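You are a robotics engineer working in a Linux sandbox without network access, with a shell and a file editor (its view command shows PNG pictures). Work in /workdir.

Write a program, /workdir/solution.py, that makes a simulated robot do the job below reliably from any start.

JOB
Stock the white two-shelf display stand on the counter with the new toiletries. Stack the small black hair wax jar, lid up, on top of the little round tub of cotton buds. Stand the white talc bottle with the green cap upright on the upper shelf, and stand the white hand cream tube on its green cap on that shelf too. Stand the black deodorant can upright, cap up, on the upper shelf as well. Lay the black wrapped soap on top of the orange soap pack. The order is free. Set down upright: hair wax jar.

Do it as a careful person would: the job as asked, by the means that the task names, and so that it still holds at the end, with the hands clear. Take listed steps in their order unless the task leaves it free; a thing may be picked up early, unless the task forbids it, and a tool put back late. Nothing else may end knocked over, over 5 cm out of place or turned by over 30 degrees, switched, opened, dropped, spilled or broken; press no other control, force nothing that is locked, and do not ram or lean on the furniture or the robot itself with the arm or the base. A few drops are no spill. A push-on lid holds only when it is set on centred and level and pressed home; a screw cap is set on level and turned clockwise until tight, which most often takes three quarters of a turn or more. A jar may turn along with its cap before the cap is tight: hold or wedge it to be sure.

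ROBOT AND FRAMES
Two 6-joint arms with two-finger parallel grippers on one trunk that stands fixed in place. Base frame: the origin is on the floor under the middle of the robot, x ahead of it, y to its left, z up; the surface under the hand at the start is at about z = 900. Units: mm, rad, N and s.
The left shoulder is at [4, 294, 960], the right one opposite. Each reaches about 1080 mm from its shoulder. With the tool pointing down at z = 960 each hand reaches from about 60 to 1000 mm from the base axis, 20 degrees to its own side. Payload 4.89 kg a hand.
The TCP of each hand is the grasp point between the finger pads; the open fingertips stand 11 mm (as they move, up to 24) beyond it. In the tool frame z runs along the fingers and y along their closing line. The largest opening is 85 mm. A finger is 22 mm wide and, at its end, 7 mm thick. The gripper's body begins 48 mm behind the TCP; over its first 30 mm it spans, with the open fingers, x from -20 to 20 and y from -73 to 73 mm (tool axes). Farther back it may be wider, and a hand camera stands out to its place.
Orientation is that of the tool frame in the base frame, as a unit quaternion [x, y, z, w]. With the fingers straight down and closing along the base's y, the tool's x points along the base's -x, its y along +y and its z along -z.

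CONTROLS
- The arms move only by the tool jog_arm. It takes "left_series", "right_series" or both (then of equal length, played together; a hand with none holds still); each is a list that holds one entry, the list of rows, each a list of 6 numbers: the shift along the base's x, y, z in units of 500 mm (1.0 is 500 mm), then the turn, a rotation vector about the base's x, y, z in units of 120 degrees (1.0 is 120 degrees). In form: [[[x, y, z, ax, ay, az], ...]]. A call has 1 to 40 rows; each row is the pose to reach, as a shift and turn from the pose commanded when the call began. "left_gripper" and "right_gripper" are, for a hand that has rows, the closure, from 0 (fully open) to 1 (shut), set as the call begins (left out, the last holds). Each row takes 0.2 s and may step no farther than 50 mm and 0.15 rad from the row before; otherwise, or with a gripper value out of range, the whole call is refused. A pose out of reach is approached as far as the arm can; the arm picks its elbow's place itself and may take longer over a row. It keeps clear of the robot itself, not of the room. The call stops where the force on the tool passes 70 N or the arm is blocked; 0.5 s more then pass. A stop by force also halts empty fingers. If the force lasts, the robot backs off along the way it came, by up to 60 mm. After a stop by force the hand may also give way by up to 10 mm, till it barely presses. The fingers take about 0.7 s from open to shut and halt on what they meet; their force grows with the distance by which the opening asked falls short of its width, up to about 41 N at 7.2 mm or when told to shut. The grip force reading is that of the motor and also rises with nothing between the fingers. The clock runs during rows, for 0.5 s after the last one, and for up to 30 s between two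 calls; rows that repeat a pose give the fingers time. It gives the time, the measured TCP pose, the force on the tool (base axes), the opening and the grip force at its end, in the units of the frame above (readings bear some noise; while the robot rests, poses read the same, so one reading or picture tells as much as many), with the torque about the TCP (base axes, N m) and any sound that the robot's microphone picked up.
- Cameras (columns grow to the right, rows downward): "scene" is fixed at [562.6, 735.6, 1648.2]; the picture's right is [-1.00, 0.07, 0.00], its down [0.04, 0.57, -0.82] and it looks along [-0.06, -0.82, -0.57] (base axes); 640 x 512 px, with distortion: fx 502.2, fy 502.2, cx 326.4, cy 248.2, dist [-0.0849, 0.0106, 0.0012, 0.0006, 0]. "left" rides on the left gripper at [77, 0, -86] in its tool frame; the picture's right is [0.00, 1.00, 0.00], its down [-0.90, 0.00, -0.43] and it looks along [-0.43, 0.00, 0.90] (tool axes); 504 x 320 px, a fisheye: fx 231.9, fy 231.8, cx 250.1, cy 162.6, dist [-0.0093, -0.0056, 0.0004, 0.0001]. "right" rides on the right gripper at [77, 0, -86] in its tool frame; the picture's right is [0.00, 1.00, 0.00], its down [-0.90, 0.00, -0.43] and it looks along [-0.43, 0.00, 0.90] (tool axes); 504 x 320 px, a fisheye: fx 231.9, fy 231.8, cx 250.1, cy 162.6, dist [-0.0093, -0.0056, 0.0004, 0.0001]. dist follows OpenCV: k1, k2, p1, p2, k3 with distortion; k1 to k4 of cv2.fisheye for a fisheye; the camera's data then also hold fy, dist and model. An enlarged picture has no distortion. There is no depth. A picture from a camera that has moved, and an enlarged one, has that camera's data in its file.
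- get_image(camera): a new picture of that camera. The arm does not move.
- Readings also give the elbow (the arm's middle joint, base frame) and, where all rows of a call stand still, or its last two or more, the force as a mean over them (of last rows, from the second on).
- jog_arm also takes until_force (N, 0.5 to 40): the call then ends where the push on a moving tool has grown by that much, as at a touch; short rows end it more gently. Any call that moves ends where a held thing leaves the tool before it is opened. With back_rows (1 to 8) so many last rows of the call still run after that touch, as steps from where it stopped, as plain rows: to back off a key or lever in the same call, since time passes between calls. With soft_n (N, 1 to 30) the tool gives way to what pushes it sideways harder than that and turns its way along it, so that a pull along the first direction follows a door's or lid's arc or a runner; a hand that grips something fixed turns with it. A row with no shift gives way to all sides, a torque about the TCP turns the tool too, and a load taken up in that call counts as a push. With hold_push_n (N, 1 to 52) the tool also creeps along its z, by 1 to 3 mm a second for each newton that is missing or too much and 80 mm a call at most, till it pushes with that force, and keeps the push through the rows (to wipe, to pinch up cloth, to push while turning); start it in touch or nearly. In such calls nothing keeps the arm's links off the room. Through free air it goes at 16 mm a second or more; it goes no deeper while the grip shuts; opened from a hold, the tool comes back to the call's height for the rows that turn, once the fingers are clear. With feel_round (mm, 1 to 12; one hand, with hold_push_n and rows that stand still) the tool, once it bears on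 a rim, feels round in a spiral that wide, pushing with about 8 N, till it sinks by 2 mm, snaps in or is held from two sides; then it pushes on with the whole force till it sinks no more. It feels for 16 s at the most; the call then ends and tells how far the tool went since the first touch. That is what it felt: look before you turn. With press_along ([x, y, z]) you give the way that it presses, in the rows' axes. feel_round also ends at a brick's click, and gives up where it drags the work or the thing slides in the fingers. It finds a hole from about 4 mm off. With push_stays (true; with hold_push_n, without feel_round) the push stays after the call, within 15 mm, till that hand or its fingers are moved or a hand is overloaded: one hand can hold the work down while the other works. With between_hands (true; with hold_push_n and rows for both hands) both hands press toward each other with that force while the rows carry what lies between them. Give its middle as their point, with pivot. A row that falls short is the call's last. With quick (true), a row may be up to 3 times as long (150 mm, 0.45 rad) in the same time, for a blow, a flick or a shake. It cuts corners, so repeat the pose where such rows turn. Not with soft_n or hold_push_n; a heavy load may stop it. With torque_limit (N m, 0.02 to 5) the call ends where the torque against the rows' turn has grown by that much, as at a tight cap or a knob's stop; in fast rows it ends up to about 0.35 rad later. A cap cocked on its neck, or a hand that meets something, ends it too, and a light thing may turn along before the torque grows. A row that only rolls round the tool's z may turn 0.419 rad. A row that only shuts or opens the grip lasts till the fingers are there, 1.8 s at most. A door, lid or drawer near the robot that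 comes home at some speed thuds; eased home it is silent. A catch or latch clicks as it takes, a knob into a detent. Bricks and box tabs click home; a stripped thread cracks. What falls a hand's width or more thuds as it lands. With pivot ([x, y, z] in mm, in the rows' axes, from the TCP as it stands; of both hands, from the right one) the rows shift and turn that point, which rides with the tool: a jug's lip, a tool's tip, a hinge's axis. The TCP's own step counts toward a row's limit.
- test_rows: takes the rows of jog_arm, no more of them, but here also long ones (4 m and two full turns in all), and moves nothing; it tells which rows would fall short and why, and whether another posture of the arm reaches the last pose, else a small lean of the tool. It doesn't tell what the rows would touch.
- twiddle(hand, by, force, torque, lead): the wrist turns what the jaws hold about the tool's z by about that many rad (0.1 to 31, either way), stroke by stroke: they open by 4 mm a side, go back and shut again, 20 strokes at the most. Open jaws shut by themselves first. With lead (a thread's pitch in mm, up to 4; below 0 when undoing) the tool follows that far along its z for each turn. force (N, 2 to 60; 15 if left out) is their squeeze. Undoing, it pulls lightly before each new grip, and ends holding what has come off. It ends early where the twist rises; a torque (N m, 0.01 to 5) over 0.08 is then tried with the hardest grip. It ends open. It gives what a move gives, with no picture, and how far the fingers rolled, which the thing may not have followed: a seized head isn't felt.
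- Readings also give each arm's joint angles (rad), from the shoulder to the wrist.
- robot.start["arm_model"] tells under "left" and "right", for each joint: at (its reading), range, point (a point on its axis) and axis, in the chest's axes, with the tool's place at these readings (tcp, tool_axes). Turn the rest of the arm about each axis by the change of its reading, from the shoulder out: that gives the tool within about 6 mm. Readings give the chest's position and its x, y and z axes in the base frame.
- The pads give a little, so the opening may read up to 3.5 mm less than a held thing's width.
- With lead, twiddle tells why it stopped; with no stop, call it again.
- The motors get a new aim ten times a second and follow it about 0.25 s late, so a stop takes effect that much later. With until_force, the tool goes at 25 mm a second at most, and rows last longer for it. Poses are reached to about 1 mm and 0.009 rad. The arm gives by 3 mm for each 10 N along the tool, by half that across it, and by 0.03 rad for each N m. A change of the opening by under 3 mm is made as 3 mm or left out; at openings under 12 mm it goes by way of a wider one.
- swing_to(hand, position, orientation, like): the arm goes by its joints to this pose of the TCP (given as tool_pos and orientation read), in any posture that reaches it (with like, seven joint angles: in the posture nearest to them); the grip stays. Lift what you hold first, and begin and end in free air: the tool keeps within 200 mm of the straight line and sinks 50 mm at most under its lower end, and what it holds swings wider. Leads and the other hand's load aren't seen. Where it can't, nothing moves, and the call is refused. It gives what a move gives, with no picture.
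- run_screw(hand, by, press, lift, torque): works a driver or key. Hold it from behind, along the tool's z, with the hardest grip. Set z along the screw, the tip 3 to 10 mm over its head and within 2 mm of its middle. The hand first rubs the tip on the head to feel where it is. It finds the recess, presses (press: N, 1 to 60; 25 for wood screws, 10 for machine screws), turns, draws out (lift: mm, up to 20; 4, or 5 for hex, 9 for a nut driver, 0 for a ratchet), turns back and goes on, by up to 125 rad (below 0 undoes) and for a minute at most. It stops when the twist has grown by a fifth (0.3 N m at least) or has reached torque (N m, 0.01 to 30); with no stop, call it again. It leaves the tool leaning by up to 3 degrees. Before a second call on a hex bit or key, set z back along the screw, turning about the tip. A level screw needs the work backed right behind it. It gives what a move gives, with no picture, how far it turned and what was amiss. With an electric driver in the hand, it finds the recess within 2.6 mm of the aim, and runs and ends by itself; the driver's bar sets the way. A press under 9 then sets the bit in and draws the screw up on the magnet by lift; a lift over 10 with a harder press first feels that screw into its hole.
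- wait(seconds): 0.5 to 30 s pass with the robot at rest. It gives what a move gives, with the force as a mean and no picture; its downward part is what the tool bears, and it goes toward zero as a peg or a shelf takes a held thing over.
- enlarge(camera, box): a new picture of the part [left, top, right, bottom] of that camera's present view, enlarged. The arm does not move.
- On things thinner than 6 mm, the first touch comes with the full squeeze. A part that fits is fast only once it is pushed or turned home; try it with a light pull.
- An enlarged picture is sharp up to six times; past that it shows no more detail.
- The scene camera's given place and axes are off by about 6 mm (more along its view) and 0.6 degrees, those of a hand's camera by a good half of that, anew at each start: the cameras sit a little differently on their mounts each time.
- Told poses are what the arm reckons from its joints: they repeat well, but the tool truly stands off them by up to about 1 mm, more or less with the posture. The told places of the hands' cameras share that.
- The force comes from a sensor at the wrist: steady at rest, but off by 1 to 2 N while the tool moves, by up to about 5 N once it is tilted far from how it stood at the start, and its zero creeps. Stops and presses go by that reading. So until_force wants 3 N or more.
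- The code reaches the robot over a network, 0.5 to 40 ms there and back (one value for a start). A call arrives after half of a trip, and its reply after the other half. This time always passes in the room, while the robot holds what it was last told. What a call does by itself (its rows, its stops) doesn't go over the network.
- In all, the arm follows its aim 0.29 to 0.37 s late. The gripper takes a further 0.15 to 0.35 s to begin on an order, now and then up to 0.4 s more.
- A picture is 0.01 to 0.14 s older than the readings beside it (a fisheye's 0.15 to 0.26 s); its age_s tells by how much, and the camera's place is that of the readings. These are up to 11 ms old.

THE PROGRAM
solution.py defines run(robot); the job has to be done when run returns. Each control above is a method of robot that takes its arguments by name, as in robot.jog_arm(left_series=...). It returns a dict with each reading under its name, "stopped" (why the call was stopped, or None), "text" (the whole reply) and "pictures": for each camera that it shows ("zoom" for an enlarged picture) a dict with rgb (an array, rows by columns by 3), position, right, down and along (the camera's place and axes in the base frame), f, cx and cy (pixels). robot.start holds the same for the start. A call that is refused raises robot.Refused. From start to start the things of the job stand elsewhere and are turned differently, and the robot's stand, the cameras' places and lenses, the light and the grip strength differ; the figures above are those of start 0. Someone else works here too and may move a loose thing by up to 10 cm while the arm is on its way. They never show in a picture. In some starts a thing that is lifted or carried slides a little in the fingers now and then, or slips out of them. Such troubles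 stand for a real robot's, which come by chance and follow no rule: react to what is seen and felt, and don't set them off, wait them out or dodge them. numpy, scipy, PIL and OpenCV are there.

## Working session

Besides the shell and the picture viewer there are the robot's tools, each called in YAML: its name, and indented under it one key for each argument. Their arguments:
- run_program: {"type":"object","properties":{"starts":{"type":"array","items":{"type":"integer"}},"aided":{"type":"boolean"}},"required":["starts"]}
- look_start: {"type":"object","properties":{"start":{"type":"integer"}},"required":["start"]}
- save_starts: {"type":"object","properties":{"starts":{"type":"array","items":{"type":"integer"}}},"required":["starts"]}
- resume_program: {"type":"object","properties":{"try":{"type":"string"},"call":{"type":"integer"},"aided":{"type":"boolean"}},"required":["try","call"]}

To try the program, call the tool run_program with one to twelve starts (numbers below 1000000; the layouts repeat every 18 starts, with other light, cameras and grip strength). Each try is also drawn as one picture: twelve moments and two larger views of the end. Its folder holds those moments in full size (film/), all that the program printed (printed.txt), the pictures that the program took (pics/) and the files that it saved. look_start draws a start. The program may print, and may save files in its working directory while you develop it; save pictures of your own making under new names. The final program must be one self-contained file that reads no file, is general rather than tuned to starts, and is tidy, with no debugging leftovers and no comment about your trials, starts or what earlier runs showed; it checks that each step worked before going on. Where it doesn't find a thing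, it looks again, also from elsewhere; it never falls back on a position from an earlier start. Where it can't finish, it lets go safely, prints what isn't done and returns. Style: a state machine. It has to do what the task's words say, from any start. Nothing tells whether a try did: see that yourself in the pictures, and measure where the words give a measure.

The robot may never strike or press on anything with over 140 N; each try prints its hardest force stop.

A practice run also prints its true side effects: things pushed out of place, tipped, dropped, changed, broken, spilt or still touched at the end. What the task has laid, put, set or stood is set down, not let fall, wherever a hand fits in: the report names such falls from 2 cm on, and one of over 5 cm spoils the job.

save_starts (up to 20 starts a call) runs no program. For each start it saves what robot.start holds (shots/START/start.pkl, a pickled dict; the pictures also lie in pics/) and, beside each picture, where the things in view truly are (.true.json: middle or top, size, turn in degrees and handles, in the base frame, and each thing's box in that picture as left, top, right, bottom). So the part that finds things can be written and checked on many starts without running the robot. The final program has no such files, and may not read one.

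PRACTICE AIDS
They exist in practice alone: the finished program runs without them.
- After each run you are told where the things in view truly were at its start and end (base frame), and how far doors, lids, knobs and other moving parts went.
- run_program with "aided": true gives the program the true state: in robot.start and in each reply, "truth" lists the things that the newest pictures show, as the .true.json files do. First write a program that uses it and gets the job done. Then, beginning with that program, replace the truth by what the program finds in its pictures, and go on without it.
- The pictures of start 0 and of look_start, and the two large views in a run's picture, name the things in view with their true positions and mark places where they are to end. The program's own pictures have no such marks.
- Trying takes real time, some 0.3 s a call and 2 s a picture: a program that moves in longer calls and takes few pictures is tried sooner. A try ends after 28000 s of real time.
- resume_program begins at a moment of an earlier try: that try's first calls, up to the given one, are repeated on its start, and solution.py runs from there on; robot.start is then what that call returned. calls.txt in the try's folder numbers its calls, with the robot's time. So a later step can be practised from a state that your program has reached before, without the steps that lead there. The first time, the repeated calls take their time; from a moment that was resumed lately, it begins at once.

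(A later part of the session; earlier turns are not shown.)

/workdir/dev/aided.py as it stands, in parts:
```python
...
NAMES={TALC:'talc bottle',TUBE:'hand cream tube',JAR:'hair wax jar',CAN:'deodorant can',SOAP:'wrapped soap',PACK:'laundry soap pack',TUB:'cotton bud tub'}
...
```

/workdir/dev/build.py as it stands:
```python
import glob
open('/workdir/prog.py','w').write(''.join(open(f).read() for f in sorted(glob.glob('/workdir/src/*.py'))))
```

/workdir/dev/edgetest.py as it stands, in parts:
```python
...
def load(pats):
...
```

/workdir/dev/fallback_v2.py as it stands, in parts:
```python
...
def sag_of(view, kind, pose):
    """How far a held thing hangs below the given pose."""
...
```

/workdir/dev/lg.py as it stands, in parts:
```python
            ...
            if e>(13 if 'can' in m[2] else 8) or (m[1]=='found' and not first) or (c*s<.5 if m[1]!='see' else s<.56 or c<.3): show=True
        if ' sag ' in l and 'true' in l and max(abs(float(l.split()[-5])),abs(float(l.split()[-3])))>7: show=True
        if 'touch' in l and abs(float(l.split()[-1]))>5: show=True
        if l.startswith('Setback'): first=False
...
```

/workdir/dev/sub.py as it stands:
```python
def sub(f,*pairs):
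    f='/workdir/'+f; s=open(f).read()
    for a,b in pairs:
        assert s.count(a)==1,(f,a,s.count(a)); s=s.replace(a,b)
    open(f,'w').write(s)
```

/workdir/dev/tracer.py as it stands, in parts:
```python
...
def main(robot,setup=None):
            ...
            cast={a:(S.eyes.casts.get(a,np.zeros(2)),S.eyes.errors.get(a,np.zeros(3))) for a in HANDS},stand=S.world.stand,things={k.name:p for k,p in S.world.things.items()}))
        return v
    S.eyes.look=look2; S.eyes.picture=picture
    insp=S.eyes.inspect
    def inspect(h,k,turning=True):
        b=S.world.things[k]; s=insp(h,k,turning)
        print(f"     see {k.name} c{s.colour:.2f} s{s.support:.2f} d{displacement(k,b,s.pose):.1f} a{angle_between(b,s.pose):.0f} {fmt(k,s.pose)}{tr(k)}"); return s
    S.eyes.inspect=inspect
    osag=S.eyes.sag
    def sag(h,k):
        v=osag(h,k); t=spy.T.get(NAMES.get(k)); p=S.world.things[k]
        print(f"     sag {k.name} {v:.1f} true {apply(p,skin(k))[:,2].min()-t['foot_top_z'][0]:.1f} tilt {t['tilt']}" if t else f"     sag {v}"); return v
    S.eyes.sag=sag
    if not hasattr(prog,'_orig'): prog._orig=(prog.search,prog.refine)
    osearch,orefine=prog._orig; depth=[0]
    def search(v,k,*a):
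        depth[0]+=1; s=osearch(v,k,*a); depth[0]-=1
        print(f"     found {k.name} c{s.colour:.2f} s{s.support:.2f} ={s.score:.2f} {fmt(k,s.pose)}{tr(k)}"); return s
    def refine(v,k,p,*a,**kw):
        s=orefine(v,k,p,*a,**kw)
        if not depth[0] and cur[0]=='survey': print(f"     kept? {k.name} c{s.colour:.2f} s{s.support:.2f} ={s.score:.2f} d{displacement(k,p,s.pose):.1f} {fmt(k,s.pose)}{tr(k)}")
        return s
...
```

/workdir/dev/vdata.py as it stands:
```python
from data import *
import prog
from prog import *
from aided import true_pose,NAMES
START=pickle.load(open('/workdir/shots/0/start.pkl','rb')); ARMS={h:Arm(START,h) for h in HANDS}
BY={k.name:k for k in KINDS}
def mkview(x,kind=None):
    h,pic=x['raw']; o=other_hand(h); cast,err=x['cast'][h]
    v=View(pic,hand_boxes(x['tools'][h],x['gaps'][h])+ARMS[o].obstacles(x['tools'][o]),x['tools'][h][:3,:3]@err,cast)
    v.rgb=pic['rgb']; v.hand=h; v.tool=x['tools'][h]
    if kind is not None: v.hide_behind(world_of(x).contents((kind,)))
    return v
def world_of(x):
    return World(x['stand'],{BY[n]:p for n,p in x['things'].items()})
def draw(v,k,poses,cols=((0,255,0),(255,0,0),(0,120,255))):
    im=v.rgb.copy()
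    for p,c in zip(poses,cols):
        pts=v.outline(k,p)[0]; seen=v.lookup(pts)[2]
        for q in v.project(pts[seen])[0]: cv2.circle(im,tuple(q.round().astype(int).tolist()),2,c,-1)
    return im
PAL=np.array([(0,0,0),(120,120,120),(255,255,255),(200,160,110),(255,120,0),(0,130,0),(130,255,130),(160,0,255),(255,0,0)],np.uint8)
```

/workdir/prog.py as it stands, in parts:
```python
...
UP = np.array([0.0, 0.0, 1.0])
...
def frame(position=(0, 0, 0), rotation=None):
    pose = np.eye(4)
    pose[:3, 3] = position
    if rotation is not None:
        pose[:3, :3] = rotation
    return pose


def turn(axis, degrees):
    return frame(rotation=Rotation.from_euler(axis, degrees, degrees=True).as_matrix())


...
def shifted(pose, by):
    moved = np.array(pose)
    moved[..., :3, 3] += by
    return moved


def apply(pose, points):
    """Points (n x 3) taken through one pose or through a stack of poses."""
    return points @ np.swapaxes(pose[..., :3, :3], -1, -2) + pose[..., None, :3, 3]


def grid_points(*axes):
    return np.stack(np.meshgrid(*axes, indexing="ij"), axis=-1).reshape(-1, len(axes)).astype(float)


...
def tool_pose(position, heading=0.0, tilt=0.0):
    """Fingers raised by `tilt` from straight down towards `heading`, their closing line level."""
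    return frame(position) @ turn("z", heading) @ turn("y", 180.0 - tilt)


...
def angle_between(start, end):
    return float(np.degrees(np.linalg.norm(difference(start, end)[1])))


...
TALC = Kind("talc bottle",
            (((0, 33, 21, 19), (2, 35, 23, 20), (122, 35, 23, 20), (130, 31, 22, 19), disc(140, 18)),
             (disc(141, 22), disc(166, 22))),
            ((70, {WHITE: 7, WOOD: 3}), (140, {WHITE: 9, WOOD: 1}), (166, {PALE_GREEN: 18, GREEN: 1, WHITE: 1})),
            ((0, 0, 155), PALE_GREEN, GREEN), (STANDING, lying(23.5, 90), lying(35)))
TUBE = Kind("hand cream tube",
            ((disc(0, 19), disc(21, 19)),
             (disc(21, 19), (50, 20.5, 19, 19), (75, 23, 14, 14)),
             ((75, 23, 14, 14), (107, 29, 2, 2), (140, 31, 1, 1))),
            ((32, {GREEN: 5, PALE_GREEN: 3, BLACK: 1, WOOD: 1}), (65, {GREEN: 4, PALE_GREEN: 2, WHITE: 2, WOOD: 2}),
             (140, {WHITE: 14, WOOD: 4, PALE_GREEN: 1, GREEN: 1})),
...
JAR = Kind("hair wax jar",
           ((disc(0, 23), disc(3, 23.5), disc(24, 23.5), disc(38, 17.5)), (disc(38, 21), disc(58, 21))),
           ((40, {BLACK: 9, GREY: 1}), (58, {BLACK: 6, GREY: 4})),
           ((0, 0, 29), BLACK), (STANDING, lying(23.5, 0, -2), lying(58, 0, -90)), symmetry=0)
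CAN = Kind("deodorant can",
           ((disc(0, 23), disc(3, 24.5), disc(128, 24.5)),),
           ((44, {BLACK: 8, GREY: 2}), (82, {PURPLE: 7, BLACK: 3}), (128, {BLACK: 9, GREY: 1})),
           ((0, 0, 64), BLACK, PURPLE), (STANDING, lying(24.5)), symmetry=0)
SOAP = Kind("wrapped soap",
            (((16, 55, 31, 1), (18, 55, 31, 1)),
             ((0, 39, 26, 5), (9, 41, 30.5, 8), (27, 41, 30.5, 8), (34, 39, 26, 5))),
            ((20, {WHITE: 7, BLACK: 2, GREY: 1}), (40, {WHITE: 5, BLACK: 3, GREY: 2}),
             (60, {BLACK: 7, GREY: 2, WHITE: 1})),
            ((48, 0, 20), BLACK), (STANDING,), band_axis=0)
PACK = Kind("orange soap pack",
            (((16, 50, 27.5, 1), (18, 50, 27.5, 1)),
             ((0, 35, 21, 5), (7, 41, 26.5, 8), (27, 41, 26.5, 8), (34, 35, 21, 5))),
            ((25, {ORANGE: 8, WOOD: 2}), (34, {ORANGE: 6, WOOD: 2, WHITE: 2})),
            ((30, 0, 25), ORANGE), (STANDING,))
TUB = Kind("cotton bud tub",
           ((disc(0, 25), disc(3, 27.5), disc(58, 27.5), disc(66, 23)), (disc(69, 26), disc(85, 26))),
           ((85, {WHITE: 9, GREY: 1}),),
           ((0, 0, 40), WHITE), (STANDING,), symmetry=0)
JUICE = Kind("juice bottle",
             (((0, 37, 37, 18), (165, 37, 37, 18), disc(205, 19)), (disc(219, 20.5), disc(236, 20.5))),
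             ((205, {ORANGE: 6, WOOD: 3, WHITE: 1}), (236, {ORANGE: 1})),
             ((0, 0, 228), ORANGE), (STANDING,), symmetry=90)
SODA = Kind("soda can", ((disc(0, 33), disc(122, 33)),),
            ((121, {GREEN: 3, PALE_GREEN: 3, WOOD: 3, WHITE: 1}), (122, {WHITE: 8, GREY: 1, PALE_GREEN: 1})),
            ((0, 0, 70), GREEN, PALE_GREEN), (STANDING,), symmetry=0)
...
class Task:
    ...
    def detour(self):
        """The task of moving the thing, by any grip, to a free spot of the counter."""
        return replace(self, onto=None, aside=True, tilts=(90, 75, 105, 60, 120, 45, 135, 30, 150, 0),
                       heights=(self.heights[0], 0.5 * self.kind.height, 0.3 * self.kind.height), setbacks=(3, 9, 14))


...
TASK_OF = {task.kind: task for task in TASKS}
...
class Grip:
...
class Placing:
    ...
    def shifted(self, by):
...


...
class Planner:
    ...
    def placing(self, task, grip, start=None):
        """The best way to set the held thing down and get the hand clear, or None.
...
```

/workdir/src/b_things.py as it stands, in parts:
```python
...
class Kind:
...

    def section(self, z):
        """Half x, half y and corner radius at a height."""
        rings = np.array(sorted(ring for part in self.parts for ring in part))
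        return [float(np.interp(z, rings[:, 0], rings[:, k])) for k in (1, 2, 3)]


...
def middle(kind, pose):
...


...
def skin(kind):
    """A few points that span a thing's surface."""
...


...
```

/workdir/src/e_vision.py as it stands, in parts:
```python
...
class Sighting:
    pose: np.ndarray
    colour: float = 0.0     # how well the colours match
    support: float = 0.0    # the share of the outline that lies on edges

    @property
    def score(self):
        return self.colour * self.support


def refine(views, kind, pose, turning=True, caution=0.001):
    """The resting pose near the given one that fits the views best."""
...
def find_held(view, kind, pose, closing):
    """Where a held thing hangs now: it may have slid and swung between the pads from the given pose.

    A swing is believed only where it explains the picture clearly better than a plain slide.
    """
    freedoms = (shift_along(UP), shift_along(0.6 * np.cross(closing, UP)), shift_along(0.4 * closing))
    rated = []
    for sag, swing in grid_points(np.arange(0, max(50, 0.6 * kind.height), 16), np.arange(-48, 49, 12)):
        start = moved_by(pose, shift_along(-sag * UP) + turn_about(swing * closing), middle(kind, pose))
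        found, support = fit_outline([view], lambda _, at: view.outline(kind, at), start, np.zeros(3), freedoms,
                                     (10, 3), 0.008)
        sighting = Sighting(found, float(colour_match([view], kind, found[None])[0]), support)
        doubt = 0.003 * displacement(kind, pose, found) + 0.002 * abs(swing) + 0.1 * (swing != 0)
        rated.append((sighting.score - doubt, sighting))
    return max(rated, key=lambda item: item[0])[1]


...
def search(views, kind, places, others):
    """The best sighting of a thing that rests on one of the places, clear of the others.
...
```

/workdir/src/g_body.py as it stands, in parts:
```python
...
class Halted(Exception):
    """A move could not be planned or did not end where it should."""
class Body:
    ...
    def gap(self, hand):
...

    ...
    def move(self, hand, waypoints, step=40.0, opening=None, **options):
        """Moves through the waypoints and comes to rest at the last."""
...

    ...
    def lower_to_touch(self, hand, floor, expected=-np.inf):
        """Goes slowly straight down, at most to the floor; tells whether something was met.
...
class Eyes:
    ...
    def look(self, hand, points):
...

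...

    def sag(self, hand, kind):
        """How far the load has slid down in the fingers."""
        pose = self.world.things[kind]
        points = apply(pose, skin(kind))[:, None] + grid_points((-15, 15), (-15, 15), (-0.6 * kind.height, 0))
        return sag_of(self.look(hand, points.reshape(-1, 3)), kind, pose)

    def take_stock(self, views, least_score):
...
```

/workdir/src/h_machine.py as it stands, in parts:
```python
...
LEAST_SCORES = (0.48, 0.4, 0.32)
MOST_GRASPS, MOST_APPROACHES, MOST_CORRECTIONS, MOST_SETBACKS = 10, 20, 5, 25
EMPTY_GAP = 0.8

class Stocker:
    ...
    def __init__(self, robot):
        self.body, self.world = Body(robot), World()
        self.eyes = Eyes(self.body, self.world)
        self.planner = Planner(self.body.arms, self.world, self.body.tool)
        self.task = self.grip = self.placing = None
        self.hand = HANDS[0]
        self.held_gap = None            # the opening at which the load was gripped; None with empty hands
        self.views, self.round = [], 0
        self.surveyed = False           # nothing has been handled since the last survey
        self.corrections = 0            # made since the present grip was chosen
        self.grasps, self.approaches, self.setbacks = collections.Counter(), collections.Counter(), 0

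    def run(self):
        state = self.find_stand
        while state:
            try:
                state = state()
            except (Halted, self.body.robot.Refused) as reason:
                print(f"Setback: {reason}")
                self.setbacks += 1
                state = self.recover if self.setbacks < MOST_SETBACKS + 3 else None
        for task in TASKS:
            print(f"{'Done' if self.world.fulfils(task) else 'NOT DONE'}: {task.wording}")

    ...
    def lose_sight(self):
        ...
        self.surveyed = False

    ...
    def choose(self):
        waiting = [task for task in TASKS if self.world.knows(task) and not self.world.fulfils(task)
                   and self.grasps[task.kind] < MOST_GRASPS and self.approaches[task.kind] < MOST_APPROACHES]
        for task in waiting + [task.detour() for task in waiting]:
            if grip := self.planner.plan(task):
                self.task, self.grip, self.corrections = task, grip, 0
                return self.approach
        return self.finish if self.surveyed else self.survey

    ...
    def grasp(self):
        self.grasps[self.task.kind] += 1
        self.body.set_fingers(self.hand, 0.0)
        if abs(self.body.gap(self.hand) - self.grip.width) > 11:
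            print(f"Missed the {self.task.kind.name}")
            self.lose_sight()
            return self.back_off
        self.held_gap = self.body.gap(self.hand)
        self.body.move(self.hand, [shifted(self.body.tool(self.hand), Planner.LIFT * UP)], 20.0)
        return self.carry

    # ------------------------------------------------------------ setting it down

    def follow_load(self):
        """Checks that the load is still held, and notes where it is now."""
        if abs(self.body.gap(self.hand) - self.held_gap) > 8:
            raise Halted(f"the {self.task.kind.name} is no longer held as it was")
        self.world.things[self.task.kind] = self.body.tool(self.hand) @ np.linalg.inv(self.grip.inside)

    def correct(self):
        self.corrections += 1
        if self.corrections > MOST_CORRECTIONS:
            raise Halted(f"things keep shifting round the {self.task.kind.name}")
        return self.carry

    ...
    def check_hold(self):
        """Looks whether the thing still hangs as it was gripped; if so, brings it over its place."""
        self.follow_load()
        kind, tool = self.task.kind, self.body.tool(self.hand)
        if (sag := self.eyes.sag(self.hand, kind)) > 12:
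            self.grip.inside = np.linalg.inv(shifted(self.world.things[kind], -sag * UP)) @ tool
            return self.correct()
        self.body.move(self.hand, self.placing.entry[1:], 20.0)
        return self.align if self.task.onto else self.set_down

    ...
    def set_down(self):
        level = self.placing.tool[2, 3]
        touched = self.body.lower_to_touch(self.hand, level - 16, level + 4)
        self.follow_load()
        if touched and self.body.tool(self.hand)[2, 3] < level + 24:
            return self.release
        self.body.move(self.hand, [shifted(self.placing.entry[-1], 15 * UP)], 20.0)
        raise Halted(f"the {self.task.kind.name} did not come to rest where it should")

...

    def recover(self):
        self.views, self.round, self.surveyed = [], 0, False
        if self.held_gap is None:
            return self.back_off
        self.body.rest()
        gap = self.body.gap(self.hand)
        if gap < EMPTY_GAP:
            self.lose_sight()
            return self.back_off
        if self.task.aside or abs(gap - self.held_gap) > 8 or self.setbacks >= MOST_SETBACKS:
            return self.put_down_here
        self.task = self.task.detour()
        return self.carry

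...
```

```bash
cd /workdir && python3 - <<'EOF'
import sys; sys.path.insert(0,'dev')
from sub import sub
sub('src/b_things.py',
('''    def section(self, z):''','''    @property
    def longest_slide(self):
        """How far it can slide down between the fingers and still be held."""
        return max(50.0, 0.6 * self.height)

    def section(self, z):'''))
sub('src/e_vision.py',("np.arange(0, max(50, 0.6 * kind.height), 16)","np.arange(0, kind.longest_slide, 16)"))
sub('src/g_body.py',
('''    def sag(self, hand, kind):
        """How far the load has slid down in the fingers."""
        pose = self.world.things[kind]
        points = apply(pose, skin(kind))[:, None] + grid_points((-15, 15), (-15, 15), (-0.6 * kind.height, 0))
        return sag_of(self.look(hand, points.reshape(-1, 3)), kind, pose)
''','''    def inspect_load(self, hand, kind):
        """A close look at the thing between the fingers."""
        pose = self.world.things[kind]
        points = apply(pose, skin(kind))[:, None] + grid_points((-15, 15), (-15, 15), (-kind.longest_slide, 0))
        return find_held(self.look(hand, points.reshape(-1, 3)), kind, pose, self.body.tool(hand)[:3, 1])
'''))
sub('src/h_machine.py',
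("MOST_GRASPS, MOST_APPROACHES, MOST_CORRECTIONS, MOST_SETBACKS = 10, 20, 5, 25\n",
 "MOST_GRASPS, MOST_REGRASPS, MOST_APPROACHES = 10, 5, 20     # for each thing\nMOST_CORRECTIONS, MOST_RESCUES = 5, 2                       # for each grip\nMOST_SETBACKS = 25\n"),
("""        self.corrections = 0            # made since the present grip was chosen
""","""        self.corrections = 0            # of aim or place, since the present grip was chosen
        self.rescues = 0                # attempts since then to bring the load back to the counter
"""),
("self.task, self.grip, self.corrections = task, grip, 0","self.task, self.grip, self.corrections, self.rescues = task, grip, 0, 0"),
('''    def correct(self):''','''    def sight_load(self):
        """Looks how the load hangs and takes note of a slide; tells whether it was seen, and whether it has slid."""
        self.follow_load()
        kind = self.task.kind
        believed, sighting = self.world.things[kind], self.eyes.inspect_load(self.hand, kind)
        sag = middle(kind, believed)[2] - middle(kind, sighting.pose)[2]
        seen = sighting.support > 0.45
        slid = seen and (sag > 12 or angle_between(believed, sighting.pose) > 20)
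        if slid:
            self.grip.inside = np.linalg.inv(sighting.pose) @ self.body.tool(self.hand)
        return seen, slid

    def correct(self):'''),
('''        """Looks whether the thing still hangs as it was gripped; if so, brings it over its place."""
        self.follow_load()
        kind, tool = self.task.kind, self.body.tool(self.hand)
        if (sag := self.eyes.sag(self.hand, kind)) > 12:
            self.grip.inside = np.linalg.inv(shifted(self.world.things[kind], -sag * UP)) @ tool
            return self.correct()
''','''        """Brings the thing over its place if it still hangs as it was gripped; else it is to be taken afresh."""
        seen, slid = self.sight_load()
        if (slid or not seen) and not self.task.aside and self.grasps[self.task.kind] <= MOST_REGRASPS:
            raise Halted(f"the {self.task.kind.name} has shifted in the fingers")
        if slid:
            return self.correct()
'''),
('''        level = self.placing.tool[2, 3]
        touched = self.body.lower_to_touch(self.hand, level - 16, level + 4)
        self.follow_load()
        if touched and self.body.tool(self.hand)[2, 3] < level + 24:
            return self.release
        self.body.move(self.hand, [shifted(self.placing.entry[-1], 15 * UP)], 20.0)
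''','''        level, leeway = self.placing.tool[2, 3], 40 if self.task.aside else 18
        touched = self.body.lower_to_touch(self.hand, level - leeway, level + 4)
        self.follow_load()
        if touched and self.body.tool(self.hand)[2, 3] < level + leeway:
            return self.release
        self.body.move(self.hand, [shifted(self.placing.entry[-1], 15 * UP), self.placing.entry[0]], 20.0)
'''),
('''    def recover(self):
''','''    def recover(self):
        """A load that is still held goes back to the counter; then the hand gets clear and all is looked at anew."""
'''),
('''        gap = self.body.gap(self.hand)
        if gap < EMPTY_GAP:
            self.lose_sight()
            return self.back_off
        if self.task.aside or abs(gap - self.held_gap) > 8 or self.setbacks >= MOST_SETBACKS:
            return self.put_down_here
        self.task = self.task.detour()
        return self.carry
''','''        self.held_gap = self.body.gap(self.hand)
        if self.held_gap < EMPTY_GAP:
            self.lose_sight()
            return self.back_off
        self.rescues += 1
        if self.rescues > MOST_RESCUES:
            return self.put_down_here
        self.sight_load()
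        self.task = self.task.detour()
        return self.carry
'''),
("state = self.recover if self.setbacks < MOST_SETBACKS + 3 else None","state = self.recover if self.setbacks < MOST_SETBACKS + 6 else None"))
sub('dev/tracer.py',
('''    osag=S.eyes.sag
    def sag(h,k):
        v=osag(h,k); t=spy.T.get(NAMES.get(k)); p=S.world.things[k]
        print(f"     sag {k.name} {v:.1f} true {apply(p,skin(k))[:,2].min()-t['foot_top_z'][0]:.1f} tilt {t['tilt']}" if t else f"     sag {v}"); return v
    S.eyes.sag=sag
''','''    osag=S.eyes.inspect_load
    def sag(h,k):
        s=osag(h,k); t=spy.T.get(NAMES.get(k)); p=S.world.things[k]; v=middle(k,p)[2]-middle(k,s.pose)[2]
        print(f"     sag {k.name} c{s.colour:.2f} s{s.support:.2f} a{angle_between(p,s.pose):.0f} {v:.1f} true {apply(p,skin(k))[:,2].min()-t['foot_top_z'][0]:.1f} tilt {t['tilt']}" if t else f"     sag {v}"); return s
    S.eyes.inspect_load=sag
'''))
sub('dev/lg.py',("))>7: show=True","))>7: show=True\n        if ' sag ' in l and (m:=re.search(r' s([-\\d.]+) a(\\d+)',l)) and (float(m[1])<.6 or int(m[2])>0): show=True; m=None"))
EOF
python3 dev/build.py; awk 'length>120{print FILENAME":"FNR": "length}' src/*.py; python3 dev/unused.py; cat dev/dropper.py; cat > solution.py <<'EOF'
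import sys; sys.path[:0]=['/workdir','/workdir/dev']
from tracer import run
EOF
```

```text
"""dev: opens the fingers in mid-carry to exercise the recovery"""
from tracer import *
P=0.5
def setup(S,spy,cur):
    rng=np.random.default_rng(int(abs(np.sum(spy.start['left_tool_pos'])*1000+spy.start['right_tool_pos'][0]*10))); plan={k:rng.random()<P for k in TASK_OF}
    def hook(n,k):
        if n!='jog_arm' or cur[0]!='carry' or not plan[S.task.kind]: return None
        plan[S.task.kind]=False; h=S.hand; rows=k[f'{h}_series'][0]; m=int(rng.integers(1,min(len(rows),24)))
        r=spy.r.jog_arm(**{f'{h}_series':[rows[:m]]})
        r=spy.r.jog_arm(**{f'{h}_series':[[[0]*6]*4],f'{h}_gripper':max(0,1-(S.held_gap+22)/85)})
        print('Setback (injected drop)',S.task.kind.name,np.round(r[f'{h}_tool_pos']))
        r=dict(spy.r.jog_arm(**{f'{h}_series':[[[0]*6]*5],f'{h}_gripper':1.0})); r['stopped']='injected'; return r
    spy.hook=hook
def run(robot): main(robot,setup)
```

run_program:
  starts: [91,71,72]
  aided: true

```text
start 91: the program ran to its end; ended at 383 s after 190 calls; force stops 0; side effects: none; picture: runs/016_start91/film.png
truly, at the start (base frame, mm): hair wax jar middle [538.0, 130.0, 928.0], turned 90.0 degrees; cotton bud tub middle [886.0, 200.0, 1215.0], turned 90.0 degrees; talc bottle middle [619.0, -327.0, 981.0], turned 47.0 degrees; upper display shelf top [886.0, 0.0, 1174.0], turned 0.0 degrees; hand cream tube middle [487.0, 231.0, 970.0], turned -146.0 degrees; deodorant can middle [606.0, 240.0, 924.0], turned 90.0 degrees; wrapped soap middle [710.0, -150.0, 917.0], turned -8.0 degrees; laundry soap pack middle [836.0, -150.0, 929.0], turned 90.0 degrees; lid middle [630.0, 360.0, 1129.0], turned -100.0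 degrees
truly, at the end (base frame, mm): hair wax jar middle [885.0, 199.0, 1287.0], turned 94.0 degrees; cotton bud tub middle [884.0, 200.0, 1215.0], turned 90.0 degrees; talc bottle middle [879.0, -181.0, 1255.0], turned 1.0 degrees; upper display shelf top [886.0, 0.0, 1174.0], turned 0.0 degrees; hand cream tube middle [883.0, -41.0, 1244.0], turned -115.0 degrees; deodorant can middle [883.0, 79.0, 1232.0], turned 79.0 degrees; wrapped soap middle [836.0, -149.0, 963.0], turned -90.0 degrees; laundry soap pack middle [836.0, -150.0, 929.0], turned 90.0 degrees
truly, parts that move: light switch rocker turns from -7 (shut) to 7 (open) degrees: 7 at the start, 7 to 7 on the way, 7 at the end; top drawer unit drawer slides from 0 (shut) to 475 (open) mm: 0 at the start, 0 to 0 on the way, 0 at the end; second drawer unit drawer slides from 0 (shut) to 475 (open) mm: 0 at the start, 0 to 0 on the way, 0 at the end
Setback: the talc bottle has shifted in the fingers; Setback: the talc bottle has shifted in the fingers;

start 71: the program ran to its end; ended at 278 s after 143 calls; force stops 0; side effects: none; picture: runs/016_start71/film.png
truly, at the start (base frame, mm): hair wax jar middle [438.0, 180.0, 928.0], turned 90.0 degrees; cotton bud tub middle [786.0, 250.0, 1215.0], turned 90.0 degrees; talc bottle middle [655.0, -310.0, 981.0], turned -146.0 degrees; upper display shelf top [786.0, 50.0, 1174.0], turned 0.0 degrees; hand cream tube middle [572.0, 122.0, 970.0], turned 125.0 degrees; deodorant can middle [506.0, 290.0, 924.0], turned 90.0 degrees; wrapped soap middle [468.0, -161.0, 917.0], turned -97.0 degrees; laundry soap pack middle [736.0, -100.0, 929.0], turned 90.0 degrees; lid middle [530.0, 410.0, 1129.0], turned -100.0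 degrees
truly, at the end (base frame, mm): hair wax jar middle [784.0, 250.0, 1287.0], turned 75.0 degrees; cotton bud tub middle [786.0, 250.0, 1215.0], turned 90.0 degrees; talc bottle middle [783.0, -128.0, 1255.0], turned -179.0 degrees; upper display shelf top [786.0, 50.0, 1174.0], turned 0.0 degrees; hand cream tube middle [784.0, -9.0, 1244.0], turned 94.0 degrees; deodorant can middle [785.0, 131.0, 1232.0], turned 78.0 degrees; wrapped soap middle [735.0, -100.0, 963.0], turned -90.0 degrees; laundry soap pack middle [736.0, -100.0, 929.0], turned 90.0 degrees; lid middle [530.0, 410.0, 1129.0], turned -100.0 degrees
truly, parts that move: light switch rocker turns from -7 (shut) to 7 (open) degrees: 7 at the start, 7 to 7 on the way, 7 at the end; top drawer unit drawer slides from 0 (shut) to 475 (open) mm: 0 at the start, 0 to 0 on the way, 0 at the end; second drawer unit drawer slides from 0 (shut) to 475 (open) mm: 0 at the start, 0 to 0 on the way, 0 at the end; right stock cupboard door turns from 0 (shut) to 108 (open) degrees: 0 at the start, 0 to 0 on the way, 0 at the end
Setback: stopped in row 4 (right hand): the held thing left the tool;;

start 72: the program ran to its end; ended at 239 s after 116 calls; force stops 0; side effects: none; picture: runs/016_start72/film.png
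truly, at the start (base frame, mm): hair wax jar middle [438.0, 130.0, 928.0], turned 90.0 degrees; cotton bud tub middle [786.0, 200.0, 1215.0], turned 90.0 degrees; talc bottle middle [371.0, -420.0, 981.0], turned -10.0 degrees; upper display shelf top [786.0, 0.0, 1174.0], turned 0.0 degrees; hand cream tube middle [575.0, 32.0, 970.0], turned -167.0 degrees; deodorant can middle [506.0, 240.0, 924.0], turned 90.0 degrees; wrapped soap middle [541.0, -137.0, 917.0], turned 38.0 degrees; laundry soap pack middle [736.0, -150.0, 929.0], turned 90.0 degrees; lid middle [530.0, 360.0, 1129.0], turned -100.0 degrees; talc cap middle [371.0, -420.0, 1055.0], turned -10.0 degrees
truly, at the end (base frame, mm): hair wax jar middle [784.0, 200.0, 1287.0], turned 90.0 degrees; cotton bud tub middle [786.0, 200.0, 1215.0], turned 90.0 degrees; talc bottle middle [783.0, -179.0, 1255.0], turned 55.0 degrees; upper display shelf top [786.0, 0.0, 1174.0], turned 0.0 degrees; hand cream tube middle [782.0, -59.0, 1244.0], turned 90.0 degrees; deodorant can middle [784.0, 81.0, 1232.0], turned 79.0 degrees; wrapped soap middle [736.0, -150.0, 963.0], turned 90.0 degrees; laundry soap pack middle [736.0, -150.0, 929.0], turned 90.0 degrees; lid middle [530.0, 360.0, 1129.0], turned -100.0 degrees
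truly, parts that move: light switch rocker turns from -7 (shut) to 7 (open) degrees: 7 at the start, 7 to 7 on the way, 7 at the end; top drawer unit drawer slides from 0 (shut) to 475 (open) mm: 0 at the start, 0 to 0 on the way, 0 at the end; second drawer unit drawer slides from 0 (shut) to 475 (open) mm: 0 at the start, 0 to 0 on the way, 0 at the end
```

```bash
cd /workdir && grep -h " sag " runs/016*/log.txt | cut -c6-; python3 dev/lg.py '016_start91' | head -20; cd dev; python3 holdtest.py '016*'
```

```text
sag talc bottle c0.62 s0.77 a0 7.0 true 6.7 tilt 0
sag hand cream tube c0.53 s0.93 a0 -3.2 true -1.2 tilt 2
sag deodorant can c0.84 s0.93 a0 0.0 true 1.3 tilt 0
sag hair wax jar c0.84 s0.94 a0 -0.5 true 0.3 tilt 0
sag wrapped soap c0.74 s0.59 a0 3.0 true 0.1 tilt 0
sag talc bottle c0.72 s0.65 a0 1.0 true -0.5 tilt 0
sag hand cream tube c0.52 s0.85 a0 3.0 true 0.4 tilt 0
sag deodorant can c0.88 s0.91 a0 -1.2 true 0.4 tilt 0
sag hair wax jar c0.83 s0.92 a0 -1.7 true 0.5 tilt 0
sag wrapped soap c0.74 s0.69 a0 1.2 true 1.0 tilt 0
sag talc bottle c0.62 s0.68 a0 19.8 true 12.2 tilt 4
sag talc bottle c0.62 s0.67 a0 0.0 true -7.7 tilt 4
sag talc bottle c0.69 s0.86 a0 -2.5 true -7.9 tilt 4
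sag talc bottle c0.69 s0.71 a0 12.7 true 7.6 tilt 1
sag talc bottle c0.69 s0.72 a0 0.0 true -5.1 tilt 1
sag talc bottle c0.68 s0.87 a0 -0.5 true -5.1 tilt 1
sag talc bottle c0.69 s0.71 a0 7.7 true 1.3 tilt 0
sag hand cream tube c0.40 s0.94 a0 -0.5 true 0.8 tilt 1
sag deodorant can c0.89 s0.95 a0 1.5 true 1.8 tilt 0
sag hair wax jar c0.84 s0.94 a0 5.5 true 10.4 tilt 10
sag wrapped soap c0.75 s0.66 a0 5.5 true 7.7 tilt 3
== 016_start91
 found soda can c0.93 s0.53 =0.49 [588. 461. 961.] lean0 yaw0
 sag talc bottle c0.62 s0.68 a0 19.8 true 12.2 tilt 4
Setback: the talc bottle has shifted in the fingers
 sag talc bottle c0.62 s0.67 a0 0.0 true -7.7 tilt 4
 sag talc bottle c0.69 s0.86 a0 -2.5 true -7.9 tilt 4
 touch -8.5
 kept? soda can c0.89 s0.52 =0.46 d2.7 [589. 463. 961.] lean0 yaw0
 sag talc bottle c0.69 s0.71 a0 12.7 true 7.6 tilt 1
Setback: the talc bottle has shifted in the fingers
 touch -5.6
 kept? soda can c0.92 s0.52 =0.47 d2.7 [590. 466. 961.] lean0 yaw0
 sag talc bottle c0.69 s0.71 a0 7.7 true 1.3 tilt 0
 sag hair wax jar c0.84 s0.94 a0 5.5 true 10.4 tilt 10
 touch 8.9
 sag wrapped soap c0.75 s0.66 a0 5.5 true 7.7 tilt 3
 touch 5.9
 kept? soda can c0.91 s0.51 =0.46 d1.3 [590. 467. 961.] lean0 yaw0
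71 120 wrapped s c0.74 s0.59 d[ 6.  3. -3.] a0 lean 0/0 low err -3 0.1s
91 34 talc bott c0.62 s0.68 d[ -1.  -1. -20.] a0 lean 0/4 low err -8 0.2s
91 68 talc bott c0.69 s0.71 d[  3.  -0. -13.] a0 lean 0/1 low err -5 0.2s
91 102 talc bott c0.69 s0.71 d[ 6. -0. -8.] a0 lean 0/0 low err -6 0.2s
91 118 hand crea c0.40 s0.94 d[0. 0. 0.] a0 lean 0/1 low err 1 0.2s
deodorant can 3 median [0.88 0.93 1.22 0.   1.27] min [0.84 0.91]
hair wax jar 3 median [0.84 0.94 1.67 0.   2.12] min [0.83 0.92]
hand cream tube 3 median [0.52 0.93 3.17 0.   1.35] min [0.4  0.85]
talc bottle 7 median [ 0.69  0.71  7.83  0.   -5.09] min [0.62 0.65]
wrapped soap 3 median [ 0.74  0.66  5.55  0.   -0.15] min [0.74 0.59]
```

View /tmp/a.png

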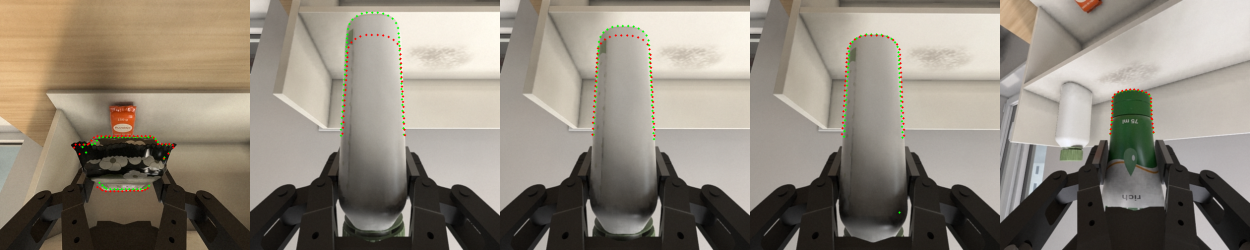

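```bash
cd /workdir && python3 - <<'EOF'
import sys; sys.path.insert(0,'dev')
from sub import sub
sub('src/h_machine.py',("(sag > 12 or","(sag > 15 or"),("40 if self.task.aside else 18","40 if self.task.aside else 20"))
EOF
python3 dev/build.py; cat > dev/res91.py <<'EOF'
"""dev: takes over start 91 with the slid jar in the left hand"""
from tracer import *
class R:
    def __init__(s,r): s.r=r; s.start=pickle.load(open('/workdir/shots/91/start.pkl','rb')); s.Refused=r.Refused
    def __getattr__(s,n): return getattr(s.r,n)
def run(robot):
    def setup(S,spy,cur):
        S.body.reading=robot.start
        S.eyes.casts['left']=np.array([.0117,.0011]); S.eyes.errors['left']=np.array([.3,-4,-9.]); S.eyes.casts['right']=np.array([0,0.])
        W=S.world; W.stand=frame((870,0,900))
        W.things.update({TUB:frame((886,200,1174)),PACK:frame((836,-150,912)),TALC:frame((882,-181,1174)),TUBE:frame((880,-61,1174))@turn('z',-177),CAN:frame((885,79,1174)),
            SOAP:frame((710,-150,900))@turn('z',82),JUICE:frame((630,360,900))@turn('z',-10),SODA:frame((588,461,900))})
        S.task=TASK_OF[JAR]; S.hand='left'; S.grip=Grip('left',tool_pose((-2,0,32),0,40),45,0); S.held_gap=45.; S.grasps[JAR]=1
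        S.follow_load(); S.placing=S.planner.placing(S.task,S.grip,S.body.tool('left'))
        S.find_stand=S.check_hold
    main(R(robot),setup)
EOF
cat > solution.py <<'EOF'
import sys; sys.path[:0]=['/workdir','/workdir/dev']
from res91 import run
EOF
```

```text
(no output)
```

save_starts:
  starts: [91]

```text
shots/91: start.pkl, pics/000_scene.true.json, pics/000_right.true.json, pics/000_left.true.json
```

resume_program:
  try: "013_start91"
  call: 93
  aided: true

```text
start 91: the program ran to its end; ended at 424 s after 130 calls; force stops 0; side effects: none; picture: runs/018_start91/film.png
truly, at the start (base frame, mm): hair wax jar middle [538.0, 130.0, 928.0], turned 90.0 degrees; cotton bud tub middle [886.0, 200.0, 1215.0], turned 90.0 degrees; talc bottle middle [619.0, -327.0, 981.0], turned 47.0 degrees; upper display shelf top [886.0, 0.0, 1174.0], turned 0.0 degrees; hand cream tube middle [487.0, 231.0, 970.0], turned -146.0 degrees; deodorant can middle [606.0, 240.0, 924.0], turned 90.0 degrees; wrapped soap middle [710.0, -150.0, 917.0], turned -8.0 degrees; laundry soap pack middle [836.0, -150.0, 929.0], turned 90.0 degrees; lid middle [630.0, 360.0, 1129.0], turned -100.0 degrees
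truly, at the end (base frame, mm): hair wax jar middle [889.0, 198.0, 1287.0], turned 104.0 degrees; cotton bud tub middle [886.0, 200.0, 1215.0], turned 90.0 degrees; talc bottle middle [882.0, -181.0, 1255.0], turned 3.0 degrees; upper display shelf top [886.0, 0.0, 1174.0], turned 0.0 degrees; hand cream tube middle [880.0, -61.0, 1244.0], turned -177.0 degrees; deodorant can middle [885.0, 79.0, 1232.0], turned 95.0 degrees; wrapped soap middle [837.0, -150.0, 963.0], turned -90.0 degrees; laundry soap pack middle [836.0, -150.0, 929.0], turned 90.0 degrees
truly, parts that move: light switch rocker turns from -7 (shut) to 7 (open) degrees: 7 at the start, 7 to 7 on the way, 7 at the end; top drawer unit drawer slides from 0 (shut) to 475 (open) mm: 0 at the start, 0 to 0 on the way, 0 at the end; second drawer unit drawer slides from 0 (shut) to 475 (open) mm: 0 at the start, 0 to 0 on the way, 0 at the end; left stock cupboard door turns from 0 (shut) to 108 (open) degrees: 0 at the start, 0 to 0 on the way, 0 at the end
Setback: the hair wax jar has shifted in the fingers; Setback: stopped in row 4 (right hand): the held thing left the tool;;
```

```bash
cd /workdir; grep -v "kept?" runs/018_start91/log.txt | head -24 | cut -c1-150; python3 dev/lg.py '018*' | head -14
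```

```text
[0 t=191] check_hold hair wax jar left gap 42.3 at [ 788.  219. 1401.]
     sag hair wax jar c0.82 s0.70 a0 27.0 true 40.6 tilt 35
Setback: the hair wax jar has shifted in the fingers
[1 t=191] recover hair wax jar left gap 42.3 at [ 788.  219. 1401.]
     sag hair wax jar c0.83 s0.66 a0 -0.5 true 13.6 tilt 35
[3 t=193] carry hair wax jar ASIDE left gap 42.3 at [ 788.  219. 1401.]
[4 t=198] check_hold hair wax jar ASIDE left gap 42.3 at [ 473.  104. 1069.]
     sag hair wax jar c0.86 s0.77 a24 1.7 true 12.8 tilt 35
[5 t=198] carry hair wax jar ASIDE left gap 42.3 at [ 473.  104. 1069.]
[6 t=202] check_hold hair wax jar ASIDE left gap 42.3 at [ 455.  106. 1054.]
     sag hair wax jar c0.86 s0.71 a0 1.5 true 4.0 tilt 102
[8 t=205] set_down hair wax jar ASIDE left gap 42.3 at [556. 105. 978.]
     touch -0.2
[9 t=210] release hair wax jar ASIDE left gap 42.3 at [555. 105. 943.]
[11 t=216] verify hair wax jar ASIDE left gap 76.7 at [ 607.  105. 1040.]
     see hair wax jar c0.86 s0.74 d4.3 a4 [526.  98. 922.] lean92 yaw4 | true [521.0, 100.0, 923.0] t94 y94.0
[12 t=216] survey hair wax jar ASIDE left gap 76.7 at [ 607.  105. 1040.]
     stand [870.   0.] 0.0 errors {'left': [0.3, -4.0, -9.0], 'right': [-2.1, 0.8, 6.2]} cpu 2.9
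[28 t=235] choose hair wax jar ASIDE right gap 85.1 at [ 519. -390. 1400.]
     -> hair wax jar left tilt 62 h 32 w 47 tool lean 30 cpu 0.4
[28 t=235] approach hair wax jar right gap 85.1 at [ 519. -390. 1400.]
[30 t=245] aim hair wax jar left gap 78.7 at [ 571.  102. 1006.]
     see hair wax jar c0.84 s0.78 d1.8 a1 [525.  98. 922.] lean92 yaw6 | true [521.0, 100.0, 923.0] t94 y94.0
[31 t=245] reach hair wax jar left gap 78.7 at [ 571.  102. 1006.]
== 018_start91
 sag hair wax jar c0.82 s0.70 a0 27.0 true 40.6 tilt 35
Setback: the hair wax jar has shifted in the fingers
 sag hair wax jar c0.83 s0.66 a0 -0.5 true 13.6 tilt 35
 sag hair wax jar c0.86 s0.77 a24 1.7 true 12.8 tilt 35
 kept? soda can c0.94 s0.52 =0.49 d1.7 [589. 460. 961.] lean0 yaw0
 touch 6.7
 see wrapped soap c0.33 s0.30 d5.8 a0 [ 708. -155. 917.] lean0 yaw81 | true [693, -87, 917] t0 y-8.0
 see wrapped soap c0.29 s0.10 d0.7 a2 [ 712. -150. 917.] lean0 yaw79 | true [693, -87, 917] t0 y-8.0
 kept? soda can c0.92 s0.53 =0.49 d2.7 [590. 463. 961.] lean0 yaw0
 found wrapped soap c0.85 s0.70 =0.59 [696. -87. 917.] lean0 yaw82 | true [693, -87, 917] t0 y-8.0
Setback: stopped in row 4 (right hand): the held thing left the tool
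 kept? soda can c0.91 s0.52 =0.48 d1.9 [591. 464. 961.] lean0 yaw0
 found wrapped soap c0.84 s0.71 =0.60 [667. -87. 917.] lean0 yaw82 | true [665, -86, 917] t0 y-8.0
```

```bash
cd /workdir && python3 dev/build.py && cp prog.py solution.py && cp prog.py dev/fallback_v3.py && python3 -c "import solution; print('ok')"
```

```text
ok
```

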